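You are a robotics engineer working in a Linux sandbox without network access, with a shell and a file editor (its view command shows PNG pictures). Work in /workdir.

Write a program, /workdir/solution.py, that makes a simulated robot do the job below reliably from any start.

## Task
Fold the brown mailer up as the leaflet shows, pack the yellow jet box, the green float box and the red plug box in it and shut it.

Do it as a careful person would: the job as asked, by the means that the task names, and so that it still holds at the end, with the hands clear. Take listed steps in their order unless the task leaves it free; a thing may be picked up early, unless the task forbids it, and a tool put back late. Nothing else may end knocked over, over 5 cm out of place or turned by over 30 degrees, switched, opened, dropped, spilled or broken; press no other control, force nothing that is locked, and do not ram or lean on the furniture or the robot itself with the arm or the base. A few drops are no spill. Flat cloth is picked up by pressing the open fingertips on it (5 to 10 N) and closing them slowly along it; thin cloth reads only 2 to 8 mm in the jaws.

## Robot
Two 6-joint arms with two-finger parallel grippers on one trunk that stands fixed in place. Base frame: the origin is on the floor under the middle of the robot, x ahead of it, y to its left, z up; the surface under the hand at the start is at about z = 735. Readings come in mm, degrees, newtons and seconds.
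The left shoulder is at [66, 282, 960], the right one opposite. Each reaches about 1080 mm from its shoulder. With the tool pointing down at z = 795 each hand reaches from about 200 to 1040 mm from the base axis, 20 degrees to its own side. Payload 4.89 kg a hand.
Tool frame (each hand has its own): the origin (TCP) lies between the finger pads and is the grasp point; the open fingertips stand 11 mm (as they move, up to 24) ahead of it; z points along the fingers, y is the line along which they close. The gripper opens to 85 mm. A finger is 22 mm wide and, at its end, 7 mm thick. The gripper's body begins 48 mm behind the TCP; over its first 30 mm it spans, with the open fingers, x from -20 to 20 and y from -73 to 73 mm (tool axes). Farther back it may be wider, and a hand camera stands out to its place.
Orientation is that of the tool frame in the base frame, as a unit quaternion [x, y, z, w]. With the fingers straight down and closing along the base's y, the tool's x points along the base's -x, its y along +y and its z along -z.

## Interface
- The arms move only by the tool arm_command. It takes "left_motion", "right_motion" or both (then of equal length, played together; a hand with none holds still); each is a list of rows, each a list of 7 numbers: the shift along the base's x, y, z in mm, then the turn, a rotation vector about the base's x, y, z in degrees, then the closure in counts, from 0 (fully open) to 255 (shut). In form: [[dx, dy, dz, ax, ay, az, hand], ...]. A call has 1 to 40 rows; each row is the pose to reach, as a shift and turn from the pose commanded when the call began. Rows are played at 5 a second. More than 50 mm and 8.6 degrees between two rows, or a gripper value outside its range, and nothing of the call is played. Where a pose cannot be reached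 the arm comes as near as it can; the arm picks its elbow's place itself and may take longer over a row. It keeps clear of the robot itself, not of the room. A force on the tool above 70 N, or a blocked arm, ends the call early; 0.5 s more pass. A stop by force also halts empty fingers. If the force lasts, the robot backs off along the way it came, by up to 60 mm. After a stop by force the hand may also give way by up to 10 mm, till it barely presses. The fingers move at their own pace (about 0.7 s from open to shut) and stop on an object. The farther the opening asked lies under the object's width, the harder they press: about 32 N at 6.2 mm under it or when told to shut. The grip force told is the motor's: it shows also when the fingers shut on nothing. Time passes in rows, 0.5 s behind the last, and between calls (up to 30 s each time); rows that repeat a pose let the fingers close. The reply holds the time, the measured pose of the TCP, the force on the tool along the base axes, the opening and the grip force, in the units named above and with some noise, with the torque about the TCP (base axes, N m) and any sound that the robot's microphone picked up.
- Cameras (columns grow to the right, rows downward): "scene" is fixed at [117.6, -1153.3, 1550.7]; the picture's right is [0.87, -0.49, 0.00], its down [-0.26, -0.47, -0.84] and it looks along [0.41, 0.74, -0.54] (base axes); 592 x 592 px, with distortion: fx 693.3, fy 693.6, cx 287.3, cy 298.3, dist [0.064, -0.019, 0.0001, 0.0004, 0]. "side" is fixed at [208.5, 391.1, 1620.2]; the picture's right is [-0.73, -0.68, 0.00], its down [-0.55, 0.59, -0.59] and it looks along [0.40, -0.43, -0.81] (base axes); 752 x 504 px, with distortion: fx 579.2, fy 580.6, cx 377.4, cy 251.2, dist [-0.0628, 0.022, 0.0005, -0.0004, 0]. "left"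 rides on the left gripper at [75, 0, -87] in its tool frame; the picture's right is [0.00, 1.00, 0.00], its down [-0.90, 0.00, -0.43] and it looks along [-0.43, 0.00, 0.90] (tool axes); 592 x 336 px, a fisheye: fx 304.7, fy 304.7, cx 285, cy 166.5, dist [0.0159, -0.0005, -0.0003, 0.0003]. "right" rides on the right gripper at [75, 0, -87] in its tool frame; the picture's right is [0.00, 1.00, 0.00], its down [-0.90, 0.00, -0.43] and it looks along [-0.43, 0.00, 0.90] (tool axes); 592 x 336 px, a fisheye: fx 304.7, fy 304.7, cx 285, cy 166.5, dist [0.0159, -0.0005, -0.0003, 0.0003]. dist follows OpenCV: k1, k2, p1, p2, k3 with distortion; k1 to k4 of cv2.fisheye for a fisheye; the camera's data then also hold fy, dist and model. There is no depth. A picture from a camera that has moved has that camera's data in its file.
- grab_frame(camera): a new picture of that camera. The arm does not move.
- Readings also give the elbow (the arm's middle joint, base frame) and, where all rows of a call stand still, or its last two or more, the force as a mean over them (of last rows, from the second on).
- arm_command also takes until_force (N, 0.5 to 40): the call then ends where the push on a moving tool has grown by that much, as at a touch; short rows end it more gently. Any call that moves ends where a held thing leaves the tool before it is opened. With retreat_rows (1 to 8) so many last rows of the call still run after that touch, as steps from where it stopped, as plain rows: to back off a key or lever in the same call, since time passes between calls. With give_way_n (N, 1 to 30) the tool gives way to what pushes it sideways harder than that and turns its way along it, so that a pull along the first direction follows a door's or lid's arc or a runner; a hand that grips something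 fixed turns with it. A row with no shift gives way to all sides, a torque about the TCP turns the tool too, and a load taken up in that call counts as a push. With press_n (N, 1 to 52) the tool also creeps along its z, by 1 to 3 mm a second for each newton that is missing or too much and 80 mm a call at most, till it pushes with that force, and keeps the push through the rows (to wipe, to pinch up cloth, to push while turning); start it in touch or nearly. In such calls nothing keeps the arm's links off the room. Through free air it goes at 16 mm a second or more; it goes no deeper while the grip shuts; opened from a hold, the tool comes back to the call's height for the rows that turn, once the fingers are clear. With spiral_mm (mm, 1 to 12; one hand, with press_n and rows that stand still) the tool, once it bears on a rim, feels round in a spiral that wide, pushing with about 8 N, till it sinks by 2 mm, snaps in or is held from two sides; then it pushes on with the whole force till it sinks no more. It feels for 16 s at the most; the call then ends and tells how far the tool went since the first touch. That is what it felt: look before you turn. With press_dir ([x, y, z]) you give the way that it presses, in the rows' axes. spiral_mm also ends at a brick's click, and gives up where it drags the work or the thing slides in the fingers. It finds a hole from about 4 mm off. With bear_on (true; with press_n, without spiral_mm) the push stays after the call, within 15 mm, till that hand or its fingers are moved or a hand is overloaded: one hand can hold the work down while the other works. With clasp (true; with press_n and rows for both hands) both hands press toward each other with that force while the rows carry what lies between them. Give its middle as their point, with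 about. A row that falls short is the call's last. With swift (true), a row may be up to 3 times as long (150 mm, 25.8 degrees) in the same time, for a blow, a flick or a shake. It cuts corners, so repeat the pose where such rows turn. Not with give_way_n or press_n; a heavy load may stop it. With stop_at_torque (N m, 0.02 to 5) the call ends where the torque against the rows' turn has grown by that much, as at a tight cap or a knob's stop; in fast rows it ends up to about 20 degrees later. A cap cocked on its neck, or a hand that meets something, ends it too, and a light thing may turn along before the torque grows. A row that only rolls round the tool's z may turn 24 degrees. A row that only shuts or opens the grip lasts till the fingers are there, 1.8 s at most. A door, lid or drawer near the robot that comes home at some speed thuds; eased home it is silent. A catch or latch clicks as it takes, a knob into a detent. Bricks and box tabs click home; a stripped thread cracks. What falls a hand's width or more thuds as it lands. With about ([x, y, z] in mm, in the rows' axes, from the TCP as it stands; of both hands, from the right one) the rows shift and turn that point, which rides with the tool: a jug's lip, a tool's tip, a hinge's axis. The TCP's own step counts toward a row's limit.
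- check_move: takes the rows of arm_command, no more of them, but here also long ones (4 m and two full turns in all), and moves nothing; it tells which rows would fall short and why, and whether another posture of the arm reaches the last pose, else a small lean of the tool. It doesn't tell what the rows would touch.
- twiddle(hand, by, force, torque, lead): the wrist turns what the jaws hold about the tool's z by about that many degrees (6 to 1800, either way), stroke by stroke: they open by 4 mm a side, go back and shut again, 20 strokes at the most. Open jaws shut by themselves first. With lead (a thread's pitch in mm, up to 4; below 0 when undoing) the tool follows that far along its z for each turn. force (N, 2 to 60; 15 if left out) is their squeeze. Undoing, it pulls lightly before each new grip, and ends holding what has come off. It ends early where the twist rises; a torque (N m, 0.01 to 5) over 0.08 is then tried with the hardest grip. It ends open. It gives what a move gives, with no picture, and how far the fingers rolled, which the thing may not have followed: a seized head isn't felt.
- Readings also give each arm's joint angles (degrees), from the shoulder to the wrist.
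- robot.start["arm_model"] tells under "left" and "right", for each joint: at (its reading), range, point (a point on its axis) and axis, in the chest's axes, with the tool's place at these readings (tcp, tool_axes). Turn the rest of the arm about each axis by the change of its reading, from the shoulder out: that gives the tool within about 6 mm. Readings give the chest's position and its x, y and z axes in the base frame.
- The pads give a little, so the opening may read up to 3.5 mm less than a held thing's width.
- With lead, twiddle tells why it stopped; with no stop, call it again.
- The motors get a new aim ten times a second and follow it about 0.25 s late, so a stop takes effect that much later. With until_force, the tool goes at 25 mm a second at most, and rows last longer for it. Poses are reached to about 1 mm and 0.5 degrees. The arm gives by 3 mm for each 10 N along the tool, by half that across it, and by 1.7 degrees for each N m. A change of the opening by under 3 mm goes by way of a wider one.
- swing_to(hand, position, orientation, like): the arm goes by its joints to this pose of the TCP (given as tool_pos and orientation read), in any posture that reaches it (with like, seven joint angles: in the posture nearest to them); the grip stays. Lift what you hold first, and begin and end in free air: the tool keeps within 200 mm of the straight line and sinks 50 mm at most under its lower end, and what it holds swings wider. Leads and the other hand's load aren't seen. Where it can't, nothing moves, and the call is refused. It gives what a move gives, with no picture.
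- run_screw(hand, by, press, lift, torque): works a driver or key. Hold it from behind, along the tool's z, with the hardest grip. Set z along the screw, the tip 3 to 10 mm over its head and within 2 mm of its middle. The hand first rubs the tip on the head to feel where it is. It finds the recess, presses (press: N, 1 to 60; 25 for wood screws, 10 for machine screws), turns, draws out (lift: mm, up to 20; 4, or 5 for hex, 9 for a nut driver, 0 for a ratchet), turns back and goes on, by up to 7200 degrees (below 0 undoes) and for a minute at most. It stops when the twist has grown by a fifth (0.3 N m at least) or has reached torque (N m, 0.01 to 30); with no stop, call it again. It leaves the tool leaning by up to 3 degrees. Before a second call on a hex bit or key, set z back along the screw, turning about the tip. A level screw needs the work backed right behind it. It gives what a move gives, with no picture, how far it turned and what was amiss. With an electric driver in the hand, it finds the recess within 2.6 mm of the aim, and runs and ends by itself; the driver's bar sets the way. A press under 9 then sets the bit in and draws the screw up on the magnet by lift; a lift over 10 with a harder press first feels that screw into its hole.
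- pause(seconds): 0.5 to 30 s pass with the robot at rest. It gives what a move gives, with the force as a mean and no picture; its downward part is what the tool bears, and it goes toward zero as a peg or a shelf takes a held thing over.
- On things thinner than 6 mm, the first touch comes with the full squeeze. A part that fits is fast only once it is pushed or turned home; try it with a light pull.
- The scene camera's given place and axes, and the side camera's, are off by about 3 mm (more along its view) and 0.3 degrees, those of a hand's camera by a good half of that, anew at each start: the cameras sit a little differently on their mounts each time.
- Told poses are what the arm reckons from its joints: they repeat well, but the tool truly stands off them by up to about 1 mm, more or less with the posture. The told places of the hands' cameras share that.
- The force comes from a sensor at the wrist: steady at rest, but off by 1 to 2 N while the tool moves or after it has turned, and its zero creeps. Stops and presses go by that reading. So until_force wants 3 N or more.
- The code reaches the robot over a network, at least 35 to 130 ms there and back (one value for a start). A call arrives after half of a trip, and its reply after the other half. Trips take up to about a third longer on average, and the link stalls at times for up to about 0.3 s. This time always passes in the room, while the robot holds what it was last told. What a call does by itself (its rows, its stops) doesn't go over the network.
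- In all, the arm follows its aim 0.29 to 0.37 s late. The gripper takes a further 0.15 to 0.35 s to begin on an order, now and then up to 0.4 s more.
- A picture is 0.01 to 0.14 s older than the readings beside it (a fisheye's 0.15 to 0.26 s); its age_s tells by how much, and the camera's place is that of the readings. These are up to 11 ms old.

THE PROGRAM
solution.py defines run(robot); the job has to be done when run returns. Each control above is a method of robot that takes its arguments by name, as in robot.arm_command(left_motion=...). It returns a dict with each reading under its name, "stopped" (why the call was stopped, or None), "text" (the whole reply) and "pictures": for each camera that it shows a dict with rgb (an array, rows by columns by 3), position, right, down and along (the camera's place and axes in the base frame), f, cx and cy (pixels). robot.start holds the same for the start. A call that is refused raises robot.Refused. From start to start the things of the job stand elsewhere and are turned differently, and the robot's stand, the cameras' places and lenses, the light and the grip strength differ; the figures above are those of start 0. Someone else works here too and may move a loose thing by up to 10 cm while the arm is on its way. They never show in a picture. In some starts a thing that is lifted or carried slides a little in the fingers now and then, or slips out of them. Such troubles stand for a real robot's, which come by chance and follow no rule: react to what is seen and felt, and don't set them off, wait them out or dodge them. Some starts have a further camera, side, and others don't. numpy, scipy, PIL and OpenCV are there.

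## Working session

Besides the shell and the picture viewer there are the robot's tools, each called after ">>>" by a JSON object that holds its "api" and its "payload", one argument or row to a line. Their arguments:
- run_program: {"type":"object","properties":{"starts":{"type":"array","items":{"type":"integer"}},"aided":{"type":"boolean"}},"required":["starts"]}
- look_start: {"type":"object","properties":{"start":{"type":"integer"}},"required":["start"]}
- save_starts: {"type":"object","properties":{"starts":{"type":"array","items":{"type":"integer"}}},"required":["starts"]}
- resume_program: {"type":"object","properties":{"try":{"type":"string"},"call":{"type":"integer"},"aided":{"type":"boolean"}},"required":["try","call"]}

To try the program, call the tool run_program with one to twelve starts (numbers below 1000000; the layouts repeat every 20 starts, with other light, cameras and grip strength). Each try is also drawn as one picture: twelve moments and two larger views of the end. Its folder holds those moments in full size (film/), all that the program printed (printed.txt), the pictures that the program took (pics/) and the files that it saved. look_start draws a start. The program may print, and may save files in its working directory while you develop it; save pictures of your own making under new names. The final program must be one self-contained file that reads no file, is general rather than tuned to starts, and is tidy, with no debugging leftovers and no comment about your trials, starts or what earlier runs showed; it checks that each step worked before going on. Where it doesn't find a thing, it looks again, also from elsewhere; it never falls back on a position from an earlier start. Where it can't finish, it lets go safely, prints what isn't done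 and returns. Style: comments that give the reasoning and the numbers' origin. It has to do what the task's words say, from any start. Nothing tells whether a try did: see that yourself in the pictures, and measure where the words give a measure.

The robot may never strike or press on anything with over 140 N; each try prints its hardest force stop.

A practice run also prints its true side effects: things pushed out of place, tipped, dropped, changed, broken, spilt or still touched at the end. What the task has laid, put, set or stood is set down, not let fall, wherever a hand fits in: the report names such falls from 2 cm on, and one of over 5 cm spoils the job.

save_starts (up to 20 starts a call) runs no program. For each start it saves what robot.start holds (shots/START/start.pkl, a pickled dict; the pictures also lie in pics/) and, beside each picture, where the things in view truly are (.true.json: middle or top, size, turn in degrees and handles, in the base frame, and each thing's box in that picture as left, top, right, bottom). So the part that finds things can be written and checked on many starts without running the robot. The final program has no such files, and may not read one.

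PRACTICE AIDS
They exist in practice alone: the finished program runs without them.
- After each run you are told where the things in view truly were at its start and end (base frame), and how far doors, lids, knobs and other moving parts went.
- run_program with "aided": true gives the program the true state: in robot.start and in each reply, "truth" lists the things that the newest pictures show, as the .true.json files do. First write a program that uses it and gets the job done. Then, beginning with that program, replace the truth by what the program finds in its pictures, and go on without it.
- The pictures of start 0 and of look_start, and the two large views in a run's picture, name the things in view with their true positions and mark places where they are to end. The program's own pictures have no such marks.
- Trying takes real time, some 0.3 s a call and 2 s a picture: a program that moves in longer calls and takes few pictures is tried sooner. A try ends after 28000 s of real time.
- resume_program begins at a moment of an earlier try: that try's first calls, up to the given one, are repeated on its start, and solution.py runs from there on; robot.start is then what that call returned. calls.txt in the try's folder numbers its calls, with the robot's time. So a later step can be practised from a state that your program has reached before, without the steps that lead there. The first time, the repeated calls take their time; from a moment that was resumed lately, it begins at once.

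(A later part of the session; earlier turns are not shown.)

```bash
cd /workdir; cat dev/lib1.py; cat dev/steps.py
```

```text
import numpy as np, cv2, pickle, time, re
T0=time.time(); DIG=0; ABORT=10; RESUME=None
from scipy.spatial.transform import Rotation as Rot
L,Rt='left','right'
def unit(v):
    v=np.asarray(v,float); return v/np.linalg.norm(v)
def sin(a): return np.sin(np.radians(a))
def cos(a): return np.cos(np.radians(a))
def rot(ax,deg): return Rot.from_rotvec(unit(ax)*deg,degrees=True).as_matrix()
U,V,W=np.eye(3)
DOWN=np.diag([-1.,1,-1])
def frame(z,x):
    z=unit(z); x=unit(np.asarray(x,float)-z*np.dot(x,z))
    return np.stack([x,np.cross(z,x),z],1)
SH={'front wall':'F','back wall':'B','lid':'Lid','tuck flap':'T'}
for s_ in('left','right'):
    for a_,b_ in(('front ear','fe'),('back ear','be'),('outer wall','o'),('wall top','t'),('inner wall','i'),('lid wing','w')): SH[s_+' '+a_]=s_[0].upper()+b_
class Bot:
    def __init__(s,robot):
        s.r=robot; s.last=robot.start; s.c={}; s.f=open('log.txt','w'); s.n=0
        for h in(L,Rt):
            s.c[h]=(None,None,float(np.clip(round(255*(1-s.last[h+'_opening']/85.)),0,255))); s.sync(h)
        s.O=np.zeros(3); s.A=np.eye(3); s.hist={}
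        if RESUME:
            s.n=RESUME[1]; s.hist={k:v for k,v in pickle.load(open(f'/workdir/runs/{RESUME[0]}/state.pkl','rb')).items() if k<=s.n}
            s.c,s.O,s.A=s.hist[max(s.hist)]; s.c=dict(s.c)
    def true_frame(s):
        t=[t for t in s.last['truth'] if t['name']=='brown mailer'][0]
        s.O=np.array([*t['centre'][:2],735.]); s.A=rot(W,t['yaw']+90)
    def meas(s,h): return np.array(s.last[h+'_tool_pos']),Rot.from_quat(s.last[h+'_orientation']).as_matrix()
    def sync(s,h): s.c[h]=(*s.meas(h),s.c[h][2])
    def pose(s,p,R,g=255,at=(0,0,24),**ang):
        R=s.A@R; return (s.O+s.A@np.asarray(p,float)-R@np.asarray(at,float),R,g)
    def say(s,*a): print(*a,file=s.f,flush=True)
    def log(s,tag,hs=()):
        o=s.last; t=f"{s.n} {tag} t={o.get('t')}/{time.time()-T0:.0f}"
        for h in hs:
            p,R=s.meas(h); f=np.array(o.get(h+'_mean force',o[h+'_wrist_force']))
            t+=f" | {h[0]} tip{np.round(s.A.T@(p+R[:,2]*24-s.O),1).tolist()} e{np.round(s.A.T@(p-s.c[h][0]),1).tolist()} F{np.round(s.A.T@f,1).tolist()} o{o[h+'_opening']}".replace(', ',',')
        if o['stopped']: t+=' STOP:'+str(o['stopped'])[:60]
        for ln in o['text'].split('\n'):
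            if not ln.startswith(('t:','left_','right_','chest','stopped','stops so far','left joints allow','right joints allow')): t+=' TXT:'+ln[:150]
        s.say(t,s.angles(o)); s.hist[s.n]=(dict(s.c),s.O,s.A); pickle.dump(s.hist,open('state.pkl','wb'))
        if ABORT and(getattr(s,'off',0)>ABORT or o['stopped']): s.pic('scene'); s.pic(L); s.pic(Rt); raise SystemExit(0)
    def angles(s,o):
        a={SH[x['name'][13:]]:x['now'] for x in o.get('truth',[]) if 'now' in x}
        m=[(x['centre'],x['yaw'],x['tilt']) for x in o.get('truth',[]) if x['name']=='brown mailer']
        old=s.__dict__.setdefault('old',{}); ch={k:v for k,v in sorted(a.items()) if abs(v-old.get(k,0))>0.8}; old.update(ch)
        t=' '.join(f'{k}={v:.{DIG}f}' for k,v in ch.items())
        if m and m!=old.get('m'):
            old['m']=m; t+=' '+str(m).replace('.0','').replace(' ',''); s.off=np.linalg.norm(np.array(m[0][0][:2])-s.O[:2])
        return t
    def pic(s,c):
        o=s.r.grab_frame(camera=c); s.n+=1; s.say(s.n,'pic',c,s.angles(o)); return o['pictures'][c]
    def go(s,way,v=40,w=8,hold=0,tag='',**kw):
        way={h:(x if isinstance(x,list) else [x]) for h,x in way.items()}
        m=max(len(x) for x in way.values()); rows={h:[] for h in way}; cur=dict(s.c)
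        for i in range(m):
            seg={}; n=1
            for h,x in way.items():
                wp=x[min(i,len(x)-1)]; p,R,g=wp[:3]; vv=wp[3] if len(wp)>3 else v; p0,R0,g0=cur[h]
                rv=Rot.from_matrix(R@R0.T).as_rotvec(); seg[h]=(p0,R0,g0,p-p0,rv,g); cur[h]=(p,R,g)
                n=max(n,int(np.ceil(np.linalg.norm(p-p0)/vv)),int(np.ceil(np.degrees(np.linalg.norm(rv))/w)))
            for h,(p0,R0,g0,d,rv,g) in seg.items():
                rows[h]+=[(p0+d*k/n,Rot.from_rotvec(rv*k/n).as_matrix()@R0,g) for k in range(1,n+1)]
        for h in rows: rows[h]+=[rows[h][-1]]*hold
        N=len(rows[h])
        i=0; tries=0
        while i<N:
            args={h+'_motion':[[*map(float,p-s.c[h][0]),*map(float,Rot.from_matrix(R@s.c[h][1].T).as_rotvec(degrees=True)),float(g)] for p,R,g in r[i:i+40]] for h,r in rows.items()}
            s.last=s.r.arm_command(**args,**kw); s.n+=1; why=s.last['stopped']
            for h,r in rows.items(): s.c[h]=r[i:i+40][-1]
            if why and 'left the tool' in why and tries<8:
                s.last['stopped']=None; tries+=1
                for h in(L,Rt): rows.setdefault(h,[s.c[h]]*N); s.sync(h)
                s.log(tag+'(left)',list(way)); top=min(N,i+int(re.search(r'row (\d+)',why).group(1)))
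                far=lambda k: sum(np.linalg.norm(r[k][0]-s.c[h][0])+200*np.linalg.norm(r[k][1]-s.c[h][1]) for h,r in rows.items())
                i=min(range(i,top),key=far); continue
            s.log(tag,list(way)); i+=40
            if why or 'press_n' in kw or 'give_way_n' in kw:
                for h in((L,Rt) if why else rows): s.sync(h)
            if why: break
        return s.last
    def shift(s,h,d,g=None):
        p,R,g0=s.c[h]; return (p+s.A@np.asarray(d,float),R,g0 if g is None else g)
    def pause(s,t,hs=()):
        s.last=s.r.pause(seconds=t); s.n+=1; s.log('pause',hs)
def tool(side=0,fwd=0,yaw=0): return rot(V,-fwd)@rot(U,-side)@rot(W,yaw)@DOWN
def counts(o): return float(np.clip(255*(1-o/85),0,255))
def tipz(o): return np.sqrt(57.5**2-(o/2-5.6)**2)-33.2
lerp=np.interp
SG={L:1,Rt:-1}; OTHER={L:Rt,Rt:L}
def reach(R,n): return 11*abs(n@R[:,0])+7*abs(n@R[:,1])
def land(b,p,R,g=255,at=(0,0,24),deep=12):
    p=np.array(p,float)+W*(3+(reach(R,W) if g==255 else 11*abs(R[2,0])))
    return [b.pose(p+W*14,R,g,at),b.pose(p+W*4,R,g,at)+(6,),b.pose(p-W*deep,R,g,at)+(4,)]
def base_hold(b,h,u,v,side=35,fwd=0,high=None):
    s=SG[h]; R=tool(s*side,fwd)
    return ([b.pose([u,s*v,high],R)] if high else [])+land(b,[u,s*v,0],R)
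def front_hold(b,h,via=(),lean=8):
    s=SG[h]; R=tool(s*lean,0,-s*90); P=lambda w,g: b.pose([-54,s*(54-lean/2),w],R,g)
    b.go({h:[*via,P(95,counts(30)),P(42,counts(30))+(20,)]},tag='fh')
    b.go({h:P(42,255)},tag='fh')
    b.go({h:P(38,255)},v=2,tag='fh')
def front_free(b,h):
    b.go({h:b.shift(h,[0,0,4])},tag='ff')
    b.go({h:b.shift(h,[0,0,0],counts(30))},tag='ff')
    b.go({h:b.shift(h,[0,0,50])},tag='ff')
def wing_hold(b,h):
    s=SG[h]; R=tool(s*25,0,-s*90); k=(counts(65),(0,0,tipz(65)))
    return [b.pose([0,s*172,50],R,*k)]+land(b,[0,s*172,0],R,*k)
def low_hold(b,h): return base_hold(b,h,-24,35,25,42,60)
def wall_pt(k,a,r,v,off=1.5): return np.array([k*(54+r*cos(a)+off*sin(a)),v,1.5+r*sin(a)-off*cos(a)])
def front_arc(b,a,r=None,dn=0):
    r=r or lerp(a,[-10,60],[60,54])
    return b.pose(wall_pt(-1,a,r,lerp(a,[90,120],[25,0]))-dn*W,tool(lerp(a,[20,100],[0,8]),lerp(a,[60,130],[25,10])),at=(-11,0,24),F=max(a,0))
def front_wall(b):
    at=(-11,0,24)
    b.go({L:[b.pose([-135,50,100],tool(0,25),at=at),b.pose([-128,25,-12],tool(0,25),at=at),front_arc(b,-14,62)],Rt:[b.shift(Rt,[0,0,25])]+base_hold(b,Rt,10,35,high=40)},tag='fpre')
    b.go({L:[front_arc(b,a) for a in range(0,91,10)]},hold=3,tag='front')
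    b.go({L:[front_arc(b,a) for a in range(80,29,-10)]},tag='frel')
def front_over(b,top=157):
    b.go({L:[b.pose([20,190,100],tool(30)),b.pose([-110,80,100],tool(10,20)),front_arc(b,25,75),front_arc(b,25)]},tag='fpre')
    b.go({L:[front_arc(b,a) for a in range(35,136,10)]},tag='fover')
    for t in(148,top): b.go({L:[front_arc(b,a,dn=(a-132)*.35) for a in(t-8,t-4,t)]},hold=3,tag='fover')
    b.pause(3,[L])
    b.go({L:[front_arc(b,a,56) for a in range(top-5,69,-10)]},tag='frel')
def back_wall(b):
    o=50
    def pad(u,w,fwd=0,o=o,v=0,**k): return b.pose([u,v,w],tool(0,fwd,-90),counts(o),(0,o/2,tipz(o)),**k)
    def edge(a,r,dn=0,fwd=-7): return pad(223.5+r*cos(a)+1.4*sin(a),1.5+r*sin(a)-1.4*cos(a)-dn,fwd,T=a)
    b.go({L:[pad(290,60,-7),pad(288,8,-7),edge(0,65)],Rt:low_hold(b,Rt)},tag='tpre')
    b.go({L:edge(0,54.5)},v=3,tag='tedge')
    for a0 in(0,25): b.go({L:[edge(a,54.5) for a in range(a0+5,a0+26,5)]},tag='tlift')
    b.go({L:[edge(a,56) for a in(42,34,26)]+[edge(20,58),edge(18,66)]},tag='tset')
    b.go({L:[pad(286,6,T=20),pad(277,6)]+[edge(a,56,lerp(a,[20,90],[15,24]),0) for a in range(30,91,10)]},tag='tup')
    def held(a,r=167.5,**k):
        t=lerp(a,[0,90,140],[90,90,125]); R=tool(0,t-90,-90)
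        return b.pose([54+r*cos(a)+33*cos(t),0,1.5+r*sin(a)+33*sin(t)],R,**{'B':a,'T':t-a,**k})
    b.go({L:[pad(225,34.5,o=x) for x in(38,26,14)]+[held(0,169.5)]},hold=3,tag='tpinch')
    for a0 in(0,45,90): b.go({L:[held(a,lerp(a,[0,90],[169.5,167.5])) for a in np.arange(a0+7.5,a0+46,7.5)]},tag='braise')
    b.pause(4,[L,Rt])
    b.go({L:[held(a,168.5) for a in range(127,76,-7)]},tag='bdown')
    b.go({L:b.shift(L,[0,0,0],counts(50))},hold=4,tag='bopen')
    b.go({L:b.shift(L,[0,0,40])},tag='bopen')
def back_over(b,top=157):
    def behind(a,r=54,dn=0):
        R=tool(lerp(a,[92,120],[48,12]),lerp(a,[65,95,115,146],[-38,-30,-24,0])); n=np.array([sin(a),0,-cos(a)])
        return b.pose(wall_pt(1,a,r,lerp(a,[90,122],[66,0]),1.5+reach(R,n))-dn*W,R,B=max(a,70))
    b.go({L:[b.pose([-125,50,80],tool(10,20),F=45),b.pose([20,190,100],tool(30)),b.pose([125,175,70],tool(48,-30)),behind(45,65)],Rt:[b.shift(Rt,[0,0,20]),b.pose([0,-150,40],tool(-35,5))]+wing_hold(b,Rt)},tag='opre')
    b.go({L:[behind(a) for a in range(62,135,6)]},v=20,tag='bover')
    for t in(148,top): b.go({L:[behind(a,dn=(a-132)*.35) for a in(t-8,t-4,t)]},hold=3,tag='bover')
    b.pause(3,[L])
    b.go({L:[behind(a) for a in range(top-5,69,-9)]},v=20,tag='brel')
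    b.go({L:[b.pose([125,90,55],tool(48,-30),B=90),b.pose([120,170,60],tool(40,-20))]},tag='brel')
def ear(b,h,k):
    s=SG[h]; nm=h[0].upper()+('be' if k>0 else 'fe')
    def sweep(psi,r=38,w=14,gap=0):
        d=np.array([-k*sin(psi),s*cos(psi),0]); n=np.array([k*cos(psi),s*sin(psi),0])
        R=tool(s*lerp(psi,[-40,0,60,130],[35,52,52,30]),lerp(psi,[-50,20,110],[-30,0,16])) if k>0 else tool(s*lerp(psi,[-50,30],[5,32]),lerp(psi,[-20,60,140],[18,8,0]))
        return b.pose(np.array([k*54,s*85.2,w])+r*d+(1.5+reach(R,n)+gap)*n,R,**{nm:max(psi,-37) if not gap else(-37 if psi<45 else 90),'B':90,'F':90})
    R=sweep(-50)[1]
    b.go({h:[b.pose([k*118,s*150,60],b.A.T@R),b.pose([k*116,s*100,18],b.A.T@R),sweep(-50,40,14,2)]},tag=nm+'pre')
    b.go({h:[sweep(a) for a in range(-32,161,16)]},hold=10,tag=nm)
    b.go({h:[sweep(a) for a in(140,120,100)]+[sweep(85,gap=3),sweep(80,w=30,gap=25),b.pose([k*20,s*170,60],tool(s*35))]},tag=nm+'rel')
def side_wall(b,h):
    s=SG[h]; N=h[0].upper()
    def tip(v,w,side,o=0,y=None,**k): return b.pose([3,s*v,w],tool(s*side),counts(o),(0,s*(-o/2-7 if y is None else y),tipz(o)),**{N+a[0]:x for a,x in k.items()})
    def arc(a,r): return tip(156.6+r*cos(a)+2.2*sin(a),1.5+r*sin(a)-2.2*cos(a),0,t=a/2,i=a/2)
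    b.go({h:[tip(232,40,0),tip(229,8,0),arc(0,72)]},tag=N+'spre')
    b.go({h:arc(0,61.5)},v=3,tag=N+'sedge')
    for a0 in(0,30): b.go({h:[arc(a,61.5) for a in range(a0+6,a0+31,6)]},tag=N+'slift')
    b.go({h:[arc(a,63) for a in(52,44,36,28)]+[arc(22,66),arc(20,76)]},tag=N+'sset')
    b.go({h:[tip(228,12,30),tip(214,11,40),tip(202,22,42)]+[tip(v,w,sd,o,out=a,t=l/2,i=l/2) for v,w,sd,o,a,l in[(192,40,45,0,7,33),(180,57,48,0,15,40),(165,73,50,15,25,45),(147,86,52,30,35,50)]]},tag=N+'sraise')
    b.go({h:[tip(v,w,sd,o,out=a,t=l/2,i=l/2) for v,w,sd,o,a,l in[(129,95,54,45,45,52),(110,100,55,60,55,55),(92,101,55,62,65,55)]]},tag=N+'sraise')
    def wrap(w,side,o,l): return tip(90.2,w,side,o,o/2,out=90,t=l/2,i=l/2)
    b.go({h:[wrap(42,55,62,55)]},v=12,tag=N+'sraise')
    b.go({h:[wrap(50,30,52,75),wrap(52,10,42,100)]},w=6,tag=N+'sroll')
    b.go({h:[wrap(42,3,38,120),wrap(36,0,32,135)]},v=5,w=4,tag=N+'sroll')
    side_lock(b,h)
def side_lock(b,h):
    s=SG[h]; N=h[0].upper()
    def palm(w,o,fwd=34,v=90,side=0): return b.pose([15,s*v,w],rot(U,-s*side)@tool(0,fwd),counts(o),(0,s*o/2,tipz(o)),**{N+'t':90,N+'i':90})
    b.go({h:[palm(38,36,34,91.5),palm(22,36,34,93,-3)]},v=8,tag=N+'stilt')
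    for os in((32,28,24),(20,16,12.5)): b.go({h:[palm(lerp(o,[12,36],[25,22]),o,34,lerp(o,[12,36],[90,93]),lerp(o,[12,36],[0,-3])) for o in os for _ in(0,1)]},tag=N+'spinch')
    b.go({h:palm(25,8.5,34,89.5)},hold=3,tag=N+'spinch')
    b.go({h:palm(0,8.5,34,89.5)},v=4,hold=6,tag=N+'sclick')
    b.go({h:palm(11,8.5,34,89.5)},v=6,tag=N+'sup')
    b.go({h:b.shift(h,[0,0,0],counts(24))},hold=2,tag=N+'sopen')
    b.go({h:[palm(40,24,34,97),palm(100,24,10,97)]},tag=N+'sup')
def lid_hold(b,h):
    s=SG[h]; P=lambda w,g,v=0,u=64: b.pose([u,s*v,w],tool(0,0,-s*90),g,B=86.5,Lid=0,T=3)
    b.go({h:[b.pose([-10,s*170,240],tool(0,0,-s*45),0),P(255,0,110,40),P(250,0),P(164,0)+(25,)]},tag='lh')
    b.go({h:P(164,255)},tag='lh')
def lid_free(b,h):
    b.go({h:b.shift(h,[0,0,0],counts(60))},tag='lf')
    b.go({h:[b.shift(h,[0,0,85]),b.shift(h,[-20,SG[h]*170,85])]},tag='lf')
def wing(b,h,top=162):
    s=SG[h]; nm=h[0].upper()+'w'
    def sweep(psi,r=42,gap=0,w=122):
        d=np.array([-sin(psi),s*cos(psi),0]); n=np.array([cos(psi),s*sin(psi),0])
        R=tool(s*lerp(psi,[0,90,150],[50,45,25]),lerp(psi,[0,60,150],[0,5,38]))
        return b.pose(np.array([61,s*77.3,w])+r*d+(1.5+reach(R,n)+gap)*n,R,**{nm:psi if not gap else 0 if psi<45 else 92})
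    b.go({h:[sweep(0,100,18,140),sweep(0,42,18)]},tag=nm+'pre')
    b.go({h:[sweep(a) for a in(15,30,45)]},v=15,tag=nm)
    b.go({h:[sweep(a) for a in range(60,136,15)]},tag=nm)
    b.go({h:[sweep(a) for a in(145,top-5,top)]},hold=15,tag=nm)
    b.go({h:[sweep(a) for a in(145,130,115,100)]+[sweep(85,gap=3),sweep(80,w=130,gap=35)]},tag=nm+'rel')
def tuck(b,h):
    s=SG[h]
    def held(a,T,g=255,r=33):
        t=a+T; return b.pose([59+104.5*cos(a)+r*cos(t),0,66.3+104.5*sin(a)+r*sin(t)],tool(0,t-90,-s*90),g,B=85,Lid=a-85,T=T)
    b.go({h:b.shift(h,[0,0,0],counts(30))},tag='Tpre')
    b.go({h:held(87,6,counts(30))},tag='Tpre')
    b.go({h:held(87,6)},tag='Tpinch')
    b.go({h:[held(lerp(T,[6,122],[87,38]),T) for T in np.linspace(16,122,11)]},hold=12,tag='Tfold')
    b.go({h:[held(lerp(T,[72,122],[75,38]),T) for T in np.linspace(112,72,5)]},tag='Tback')
    b.go({h:held(75,72,counts(40))},tag='Topen')
    b.go({h:held(75,72,counts(40),100)},tag='Toff')
def ridge_hold(b,h):
    s=SG[h]; R=tool(s*22,0,-s*90); P=lambda w: b.pose([-6,s*84,w],R,counts(55),(-11,0,tipz(55)))
    return [P(115),P(78)+(20,),P(61)+(4,)]
def shut(b,h):
    s=SG[h]; H=np.array([59,0,66.3])
    def vee(phi,T,o=38,up=0):
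        f=float(np.clip(57-phi,-18,22)); a1=max(90-phi-f,0); a2=90-T+phi+f
        r=32 if a2>60 else min(32,o*cos(a1)/sin(a1+a2)-2)
        c=H+104.5*np.array([-cos(phi),0,sin(phi)])+r*np.array([-cos(phi-T),0,sin(phi-T)])+(1.5+up)*np.array([sin(phi-T),0,cos(phi-T)])
        return b.pose(c,tool(0,f,-s*90),counts(o),(0,-s*o/2,tipz(o)),B=85,Lid=95-phi,T=T)
    b.go({h:[vee(112,67,56,55),vee(112,67,56,25)]},tag='Cpre')
    b.go({h:[vee(112,67,56,4),vee(111,80,56),vee(109,92,56),vee(106,104,56)]},v=8,tag='Cdown')
    b.go({h:[vee(100,108,50),vee(97,108,50),vee(94,110,44),vee(91,110,44),vee(88,112),vee(85,112)]},tag='Cvee')
    b.pic('scene')
    for r in((78,71),(64,57,50),(43,36),(30,26,22)): b.go({h:[vee(p,114) for p in r]},tag='Carc')
    b.pic('scene')
    def press(phi,f,o,a=66): return b.pose(H+[-a*cos(phi),0,a*sin(phi)+1.5],tool(0,f,-s*90),counts(o),(0,s*o/2,tipz(o)),Lid=95-phi,T=88+phi)
    b.go({h:[press(21,18,48),press(20,14,58),press(19,9,69),press(18,5,80)]},hold=3,tag='Crel')
    b.go({h:[press(p,0,80) for p in(15,10,5,0,-4)]},hold=10,tag='Cpress')
    b.go({h:b.shift(h,[0,0,60])},v=10,tag='Cup')
def pack(b,h,name,v,w0):
    t=[t for t in b.r.start['truth']+b.items if t['name'].startswith(name)][0]; wd,ht=t['size'][1:]
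    yaw=(t['yaw']+90)%180-90; R=rot(W,yaw)@DOWN; c=np.array([*t['centre'][:2],735.]); k=max(4,ht-16)
    P=lambda z,g:(c+W*(z+tipz(wd)),R,g)
    Q=lambda z,g,v=v,u=3:b.pose([u,v,z],tool(),g,(0,0,tipz(wd)))
    b.go({h:[P(110,counts(wd+28)),P(k,counts(wd+28))+(25,)]},tag='pick')
    b.go({h:P(k,255)},tag='grip')
    b.go({h:[P(85+k,255),Q(85+k,255,SG[h]*190,-35),Q(85+k,255,v,-30),Q(80+k,255),Q(w0+k+6,255)+(20,),Q(w0+k-.5,255)+(3,)]},hold=1,tag='carry')
    b.go({h:Q(w0+k-.5,counts(wd+6))},hold=1,tag='let')
    b.go({h:[Q(90,counts(wd+6))+(25,),Q(95,counts(wd+6),v,-40),Q(110,counts(wd+6),SG[h]*220,-40)]},tag='out')
```

```bash
cd /workdir; for f in e6 e7 e8 e9 e10; do echo "--- $f"; cat dev/$f.py; done; cat kin.py; cat dry.py
```

```text
--- e6
def run(robot):
    b=Bot(robot); b.true_frame()
    b.go({L:b.pose([150,20,260],tool(0,0,0),0)},hold=1)
    b.pic(L)
    back_wall(b)
    b.go({L:b.pose([-60,100,230],tool(0,0,0))},tag='tr')
    b.pic(L)
    front_wall(b)
--- e7
RESUME=('019_start14',34)
def run(robot):
    b=Bot(robot); b.true_frame()
    b.go({L:[b.pose([-115,20,60],tool(5,18)),b.pose([-110,190,90],tool(15)),b.pose([60,200,90],tool(30))],Rt:b.shift(Rt,[0,0,40],counts(75))},v=25,tag='tr')
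    front_hold(b,Rt,[b.pose([-40,-170,100],tool(-15,0,90),counts(75))])
    b.pic(L); b.pause(.5); b.true_frame()
    ear(b,L,1); ear(b,L,-1)
    front_free(b,Rt)
    b.go({Rt:b.pose([10,-210,100],tool(-25))},tag='tr')
    front_hold(b,L,[b.pose([-30,150,100],tool(20))])
    b.pic(Rt)
    ear(b,Rt,1); ear(b,Rt,-1)
    for h in(Rt,L):
        b.go({h:b.pose([10,SG[h]*210,110],tool(SG[h]*10))},tag='tr')
        if h==L: front_hold(b,Rt)
        b.pic(h); b.pause(.5); b.true_frame()
        side_wall(b,h)
        b.go({h:b.shift(h,[0,0,-6])},v=2,hold=3,tag='dn')
        b.go({h:b.shift(h,[0,0,6])},tag='up')
        b.go({h:b.shift(h,[0,0,0],counts(40))},tag='open')
        b.go({h:b.shift(h,[0,0,70])},tag='up')
        b.pic(h)
        front_free(b,OTHER[h])
--- e8
RESUME=('020_start14',74)
def run(robot):
    b=Bot(robot); b.pic(Rt); h=Rt; s=-1
    def P(w,fwd,o=9,v=85): return b.pose([-24,s*v,w],tool(0,fwd),counts(o),(15,0,-48))
    b.go({h:P(88,30,18,81.5)},v=6,w=5,tag='tilt')
    b.go({h:P(78,30,18,81.5)},v=6,w=5,tag='tilt')
    b.go({h:P(78,30)},hold=4,tag='cl')
    for w in(72,68,64,60,56,52):
        b.go({h:P(w,30)},v=2,hold=3,tag=str(w))
    b.pause(3,[Rt]); b.pic('scene')
    b.go({h:P(68,30)},v=4,tag='up')
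    b.go({h:P(68,30,30)},hold=5,tag='open')
    b.go({h:P(150,10,30)},tag='open')
    b.pic(Rt)
--- e9
RESUME=('026_start14',123)
def run(robot):
    b=Bot(robot); b.ang=dict(F=90,B=85,T=11,Lfe=90,Lbe=90,Rfe=90,Rbe=90,Ro=90,Rt=90,Ri=90)
    b.items=[dict(name='yellow',centre=[510,402],size=[70,45,17],yaw=-81),dict(name='green',centre=[678,319],size=[60,50,24],yaw=-146),dict(name='red',centre=[494,-287],size=[85,22,22],yaw=-45)]
    b.ang.update(Lo=90,Lt=90,Li=90)
    front_free(b,Rt)
    b.go({L:b.pose([0,220,120],tool(),0),Rt:b.pose([-30,-220,120],tool(),0)},tag='tr')
    b.true_frame()
    pack(b,Rt,'red',-27,3); pack(b,L,'yellow',17,3); pack(b,L,'green',17,20)
    b.true_frame()
    for h in(Rt,L):
        lid_hold(b,OTHER[h])
        b.go({h:b.pose([30,SG[h]*190,200],tool(SG[h]*35,10),0)},tag='tr')
        b.pic(h)
        wing(b,h)
        b.go({h:b.pose([0,SG[h]*190,150],tool(SG[h]*35,10),0)},tag='tr')
        b.pic(h)
        if h==Rt: lid_free(b,L)
    b.go({L:b.pose([-6,110,125],tool(22,0,-90),counts(55))},tag='tr'); b.true_frame()
    b.go({L:ridge_hold(b,L)},tag='ridge')
    tuck(b,Rt)
    b.pic(L); b.pause(.5); b.true_frame()
    shut(b,Rt)
    b.go({L:b.shift(L,[0,20,60],counts(70))},tag='end')
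    b.pause(10); b.pic(L); b.pic('scene')
--- e10
RESUME=('027_start14',177)
def run(robot):
    b=Bot(robot); b.pic(L); b.pause(.5); b.true_frame()
    b.go({Rt:b.shift(Rt,[15,0,15])},tag='tr')
    shut(b,Rt)
    b.go({L:b.shift(L,[0,20,60],counts(70))},tag='end')
    b.pause(10); b.pic(L); b.pause(30); b.pic('scene')
import numpy as np, pickle, cv2
from scipy.spatial.transform import Rotation as Rot
from scipy.spatial import cKDTree
exec(open('dev/lib1.py').read()); exec(open('dev/geo.py').read())
AM=pickle.load(open('shots/0/start.pkl','rb'))['arm_model']; J=[0,1,3,4,5,6]; CH=np.array([0,0,960.])
def rodr(a,t):
    K=np.array([[0,-a[2],a[1]],[a[2],0,-a[0]],[-a[1],a[0],0]]); return np.eye(3)+np.sin(t)*K+(1-np.cos(t))*K@K
def fk(h,q):
    m=AM[h]; R=np.eye(3); t=np.zeros(3); P=[];A=[]
    for k,j in enumerate(J):
        a=unit(m['axis'][j]); c=np.array(m['point'][j]); P.append(R@c+t+CH); A.append(R@a)
        r=rodr(a,np.radians(q[k]-m['at'][j])); t=t+R@(c-r@c); R=R@r
    return R@m['tcp']+t+CH,R@np.array(m['tool_axes']).T,np.array(P),np.array(A)
def ik(h,p,R,q):
    q=np.array(q,float); lim=np.array(AM[h]['range'])[J]
    for i in range(40):
        p1,R1,P,A=fk(h,q); e=np.r_[p-p1,200*Rot.from_matrix(R@R1.T).as_rotvec()]
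        if np.linalg.norm(e)<.2: break
        Jm=np.vstack([np.cross(A,p1-P).T,200*A.T])
        d=np.degrees(np.linalg.solve(Jm.T@Jm+25*np.eye(6),Jm.T@e)); d*=min(1,15/abs(d).max())
        q=np.clip(q+d,lim[:,0],lim[:,1])
    return q,np.linalg.norm(e)
def Q0(h): return np.array(AM[h]['at'])[J]
def hand_parts(g):
    o=42.6*max(0,1-g/255*1.0); sy=o-5.6; sz=np.sqrt(57.5**2-sy**2); dy=o-42.6; dz=sz-44
    a=np.arctan2(37,44)-np.arctan2(sy,sz); dr=np.array([30.6+31.5*np.cos(a)+4.1*np.sin(a),54.9+31.5*np.sin(a)-4.1*np.cos(a)])
    parts=[]
    def prism(n,pts,hx): parts.append((n,np.array([[x,y,z-138.4] for x in(-hx,hx) for y,z in pts])))
    for s in(1,-1):
        f=lambda pts:[(s*(y+dy),z+dz) for y,z in pts]
        prism('tip',f([(42.6,149.4),(49.6,149.4),(51,135),(42.6,135)]),11)
        prism('pad',f([(42.6,135),(51,135),(57,118),(57,112),(42.6,112)]),11)
        prism('fol',f([(45,112),(58,116),(74,100),(70,93),(45,100)]),13.5)
        prism('link',f([(45,109),(53,110),(56,101)])+[(s*19,57),(s*8,66)],19.5)
        prism('coup',f([(74,100),(62,98)])+[(s*(dr[0]-6),dr[1]-3),(s*30,50),(s*(dr[0]+6),dr[1]-4),(s*(dr[0]+6),dr[1]+3)],13.5)
    def cyl(n,r0,z0,r1,z1): parts.append((n,np.array([[r*cos(a),r*sin(a),z] for r,z in((r0,z0),(r1,z1)) for a in range(0,360,30)])))
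    cyl('body',38,-142,40,-90); prism('body',[(-40,48),(40,48),(25,75),(-25,75)],31); cyl('wrist',42,-290,42,-142)
    c=np.array([75,0,-87.]); al=np.array([-.43,0,.9]); dn=np.array([.9,0,.43])
    parts.append(('cam',np.array([c+al*k+dn*i+V*j for k in(0,-25) for i,j in((-21,-21),(-21,21),(21,21),(21,-21))])))
    return parts
def samp(P,step=4):
    n=len(P)//2; out=[]
    for i in range(n):
        a,b,c,d=P[i],P[(i+1)%n],P[n+i],P[n+(i+1)%n]
        s=np.linspace(0,1,int(np.linalg.norm(b-a)/step)+2)[:,None,None]; t=np.linspace(0,1,int(np.linalg.norm(c-a)/step)+2)[None,:,None]
        out.append(((a*(1-s)+b*s)*(1-t)+(c*(1-s)+d*s)*t).reshape(-1,3))
    return np.vstack(out)
_hc={}
def hand_pts(g):
    g=int(g)
    if g not in _hc:
        ps=[(n,samp(P,7 if n=='wrist' else 2.5)) for n,P in hand_parts(g)]
        _hc[g]=(np.vstack([p for _,p in ps]),np.concatenate([[n]*len(p) for n,p in ps]))
    return _hc[g]
def panel_dist(pts,n,T):
    R,t=T[n]; q=(pts-t)@R; poly=np.array(PAN[n][3],float); c=poly.mean(0)
    e=np.roll(poly,-1,0)-poly; nn=np.stack([e[:,1],-e[:,0]],1); nn/=np.linalg.norm(nn,axis=1)[:,None]; nn*=np.sign(((poly-c)*nn).sum(1))[:,None]
    d=np.maximum((q[:,:2]@nn.T-(poly*nn).sum(1)).max(1),0)
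    return np.hypot(d,np.maximum(abs(q[:,2]-1.5)-1.5,0))
def arm_caps(h,q):
    p,R,P,A=fk(h,q); s=1 if h=='left' else -1; y=A[1]*s
    w2=P[5]-R[:,2]*100
    return [(P[1],P[2]-y*131,58),(P[2],P[3],44),(P[3]+y*10,P[4],42),(P[4]-A[4]*s*15,w2,42),(w2-R[:,2]*15,P[5]+R[:,2]*30,42),(P[0]-W*160,P[0],62)]
def cap_pts(c): return np.vstack([np.linspace(a,b,12) for a,b,r in c]),np.repeat([r for a,b,r in c],12)
class Check:
    def __init__(s,O,yaw=0):
        s.O=np.array(O,float); s.A=rot(W,yaw); s.q={h:Q0(h) for h in(L,Rt)}; s.c={}; s.ims=[]
    pose=Bot.pose
    def at(s,poses,ang,tag='',draw=False,thr=8,quiet=False):
        s.c.update(poses); T=fold(ang); txt=tag; HP={}; C={}
        for h,(p,R,g) in s.c.items():
            p0,R0,_,_=fk(h,s.q[h]); rv=Rot.from_matrix(R@R0.T).as_rotvec(); n=int(max(np.linalg.norm(p-p0)/60,np.linalg.norm(rv)/.3))+1
            for k in range(1,n+1): s.q[h],e=ik(h,p0+(p-p0)*k/n,Rot.from_rotvec(rv*k/n).as_matrix()@R0,s.q[h])
            pts,nm=hand_pts(g); HP[h]=pts@R.T+p; b=(HP[h]-s.O)@s.A; C[h]=cap_pts(arm_caps(h,s.q[h]))
            txt+=f' |{h[0]}'+(f' q{s.q[h].round().astype(int).tolist()}'.replace(', ',',') if h in poses and not quiet else '')+(f' SHORT{e:.0f}' if e>1 else '')
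            for n in PAN:
                d=panel_dist(b,n,T); m=nm!='tip'; i=np.argmin(np.where(m,d,1e9))
                if d[~m].min()<3: txt+=f' {n}*{d[~m].min():.0f}'
                if d[i]<thr: txt+=f' {n}:{nm[i]}{d[i]:.0f}'
            m=nm!='tip'
            if b[m,2].min()<thr: txt+=f' table{b[m,2].min():.0f}'
            z=(C[h][0][12:60,2]-C[h][1][12:60]).min()-735
            if z<40: txt+=f' armlow{z:.0f}'
        if len(HP)==2:
            al={h:(np.vstack([HP[h][::5],C[h][0]]),np.r_[np.zeros(len(HP[h][::5])),C[h][1]]) for h in HP}
            d=cKDTree(HP[L][::3]).query(al[Rt][0])[0]-al[Rt][1]
            d2=np.linalg.norm(C[L][0][:,None]-al[Rt][0][None],axis=2)-C[L][1][:,None]-al[Rt][1][None]
            d=min(d.min(),d2.min())
            if d<50: txt+=f' HH{d:.0f}'
        print(txt)
        if draw: s.ims.append(s.draw(T,tag))
    def draw(s,T,tag):
        out=[]
        for ex,ey in(((0,-1,0),(0,0,1)),((-1,0,0),(0,0,1)),((0,-1,0),(1,0,0))):
            ex=np.array(ex,float);ey=np.array(ey,float); ez=np.cross(ex,ey); im=np.full((300,330,3),255,np.uint8); items=[]
            for n in PAN: R,t=T[n]; items.append((np.array([[u,v,w] for u,v in PAN[n][3] for w in(0,3)])@R.T+t,(120,190,230)))
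            for h,(p,R,g) in s.c.items():
                for n,P in hand_parts(g): items.append(((P@R.T+p-s.O)@s.A,(230,150,150) if h==L else(150,210,150)))
            for P,c in sorted(items,key=lambda x:(x[0]@ez).mean()):
                q=cv2.convexHull(np.stack([165+.7*P@ex,(270 if ey[2] else 190)-.7*P@ey],1).astype(np.float32)); q=(q*8).astype(np.int32)
                o=im.copy(); cv2.fillPoly(o,[q],c,16,3); im=cv2.addWeighted(o,.55,im,.45,0); cv2.polylines(im,[q],True,(60,60,60),1,16,3)
            cv2.putText(im,tag,(3,14),0,.5,(0,0,200)); out.append(im)
        return np.vstack(out)
    def save(s,f='v/a.png'): cv2.imwrite(f,np.hstack(s.ims))
import sys
from kin import *
import kin
class P(tuple): pass
O=[float(x) for x in sys.argv[2].split(',')]; DRAW=sys.argv[3].split(',') if len(sys.argv)>3 else []; ONLY=sys.argv[4].split(',') if len(sys.argv)>4 else None
class Bot(Check):
    def __init__(s,r):
        Check.__init__(s,[*O,735]); s.ang={}; s.c={h:(*fk(h,Q0(h))[:2],0) for h in(L,Rt)}; global B; B=s; s.last={'text':''}; s.r=type('R',(),{'start':{'truth':[]}})
    def true_frame(s): pass
    def pic(s,*a): pass
    pause=say=log=pic
    shift=kin.Bot.shift
    def pose(s,p,R,g=255,at=(0,0,24),**ang):
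        x=P(kin.Bot.pose(s,p,R,g,at)); x.ang=ang; return x
    def go(s,way,tag='',**k):
        way={h:(x if isinstance(x,list) else [x]) for h,x in way.items()}; n=max(map(len,way.values()))
        for i in range(n):
            ps={h:x[min(i,len(x)-1)] for h,x in way.items()}
            for x in ps.values(): s.ang.update(getattr(x,'ang',{}))
            import io,contextlib
            with contextlib.redirect_stdout(io.StringIO()) as f: s.at({h:x[:3] for h,x in ps.items()},s.ang,f'{tag}.{i}',f'{tag}.{i}' in DRAW,quiet=i not in(0,n-1),thr=5)
            if ONLY is None or any(tag.startswith(o) for o in ONLY): print(f.getvalue(),end='')
exec(open(sys.argv[1]).read()); run(None)
if B.ims: B.save()
```

```bash
cd /workdir; cat vt1.py; cat tr.py; cat last.sh mont.py; ls runs/028_start14 runs/028_start14/pics | head -30; cat runs/028_start14/log.txt | cut -c1-250 | head -40
```

```text
import time
exec(open('src/1_core.py').read()+open('src/2_vision.py').read())
from tr import truth,start
ims=[]
for k in range(20):
    s=start(k); T=truth(k); t0=time.time()
    vs=[View(c,p) for c,p in s['pictures'].items()]
    st=find_blank(vs); t1=time.time(); hv=[v for v in vs if v.camera in HANDS]
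    st2=fit_outline(hv,st,dict(x=30,y=30,yaw=10)); t2=time.time()
    m=T['brown mailer']; e=lambda st:np.round([st['x']-m['centre'][0],st['y']-m['centre'][1],wrap(st['yaw']-m['yaw']-90)],1).tolist()
    tab,lf=find_table(vs,st2); P=PLAN[tab]; Q=PLAN[lf]
    sp=[spot_item(vs,n,tab) for n in ITEMS]
    l=T.get('mailer leaflet'); lt=None
    if l: q=np.array([[a*210,b*96.5,0] for a in(1,-1) for b in(1,-1)])@turn(W,l['yaw']).T+l['centre']; lt=(round(q[:,0].min()),round(q[:,1].max()))
    print(k,e(st),e(st2),round(misfit(hv,st2),3),'tab',P[0,:2],P[-1,:2],'lf',Q[:,0].min(),Q[:,1].max(),lt,[None if p is None else round(np.linalg.norm(p-T[n]['centre'][:2])) for p,n in zip(sp,ITEMS)],f'{t1-t0:.1f} {t2-t1:.1f}')
    im=np.dstack([lf*200+footprint(st2)*120,tab*80+(plan_votes(vs,lambda v:v.table)>.6)*80,footprint(st2)*200]).astype(np.uint8)[::-1,::-1]; ims.append(im[20:-20,20:-20])
cv2.imwrite('v/a.png',np.vstack([np.hstack(ims[i:i+5]) for i in range(0,20,5)]))
import json,glob,pickle,numpy as np
def truth(k):
    T={}
    for f in glob.glob(f'shots/{k}/pics/*.true.json'):
        d=json.load(open(f))
        for t in (d if isinstance(d,list) else d.get('things',d)): T[t['name']]=t
    return T
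def start(k): return pickle.load(open(f'shots/{k}/start.pkl','rb'))
d=$(ls -d runs/* | tail -1); echo $d; cut -c1-${1:-230} $d/log.txt
import cv2,numpy as np,glob,sys
# mont.py run scale cols pattern...
d=sorted(glob.glob(f'runs/{sys.argv[1]}*'))[-1]; sc=float(sys.argv[2]); nc=int(sys.argv[3])
fs=[f for p in sys.argv[4:] for f in sorted(glob.glob(f'{d}/pics/{p}.png')) if '/000_' not in f]
ims=[]
for f in fs:
    im=cv2.resize(cv2.imread(f),None,fx=sc,fy=sc,interpolation=cv2.INTER_AREA if sc<1 else cv2.INTER_CUBIC); cv2.putText(im,f.split('/')[-1][:-4],(3,14),0,.5,(0,255,255)); ims.append(im)
rows=[]
for i in range(0,len(ims),nc):
    r=ims[i:i+nc]; H=max(x.shape[0] for x in r); rows.append(np.hstack([np.pad(x,((0,H-x.shape[0]),(0,0),(0,0))) for x in r]))
Wd=max(r.shape[1] for r in rows); cv2.imwrite('v/a.png',np.vstack([np.pad(r,((0,0),(0,Wd-r.shape[1]),(0,0))) for r in rows]))
runs/028_start14:
calls.txt
film
film.png
log.txt
pics
printed.txt
solution.py
state.pkl

runs/028_start14/pics:
226_left.json
226_left.png
233_scene.json
233_scene.png
238_scene.json
238_scene.png
244_left.json
244_left.png
247_scene.json
247_scene.png
178 pic left B=85 F=90 Lbe=90 Lfe=90 Li=86 Lid=-17 Lo=90 Lt=93 Lw=90 Rw=90 T=67 [([519,82,736],-90,0)]
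179 pause t=386.9/226 
180 tr t=387.8/228 | r tip[16.0,-0.0,237.3] e[-0.3,-0.0,0.5] F[-3.3,3.2,0.8] o40.1 
181 Cpre t=390.7/236 | r tip[119.8,-0.7,192.7] e[0.1,-0.7,0.8] F[-1.5,2.2,-0.7] o55.9 
182 Cdown t=393.3/242 | r tip[81.5,-0.2,157.6] e[0.3,-0.2,0.9] F[-1.7,2.6,1.5] o55.9 Lid=-10 T=101
183 Cvee t=395.2/246 | r tip[38.2,0.4,150.8] e[-0.1,0.3,0.7] F[-2.0,1.7,1.4] o38.4 Lid=9 T=107
184 pic scene 
185 Carc t=396.4/249 | r tip[19.1,-0.3,140.4] e[0.3,-0.2,1.9] F[-1.5,2.6,2.8] o39.1 B=85 Lid=21 T=109
186 Carc t=397.9/253 | r tip[-5.4,-0.1,120.5] e[-0.8,-0.1,1.2] F[-2.1,3.9,2.2] o38.9 Lid=38 Rt=83 T=114
187 Carc t=399.0/255 | r tip[-15.5,0.1,104.6] e[0.1,0.1,2.2] F[-4.2,2.8,3.6] o38.9 Lid=50 T=116
188 Carc t=401.4/260 | r tip[-19.9,0.2,87.0] e[0.2,0.2,2.5] F[-3.4,2.9,4.3] o36.7 Lid=65 T=122
189 pic scene B=89
190 Crel t=403.6/266 | r tip[-42.6,-0.3,74.1] e[0.0,-0.2,0.5] F[-0.0,2.0,2.8] o81.1 Lid=67 Rfe=90 T=105
191 Cpress t=407.3/272 | r tip[-47.2,-0.3,53.1] e[-0.6,-0.3,1.0] F[-2.6,3.6,3.0] o81.1 Lid=91 T=88
192 Cup t=409.2/276 | r tip[-47.3,0.1,112.4] e[-0.6,0.1,0.3] F[-2.1,2.3,-1.3] o80.9 B=91
193 end t=410.4/278 | l tip[-5.6,112.4,113.1] e[-0.2,-0.4,0.0] F[2.2,-1.1,-0.3] o70.8 
194 pause t=421.0/285 
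195 pic left Ri=96
196 pause t=451.7/310 
197 pic scene Ro=90
```

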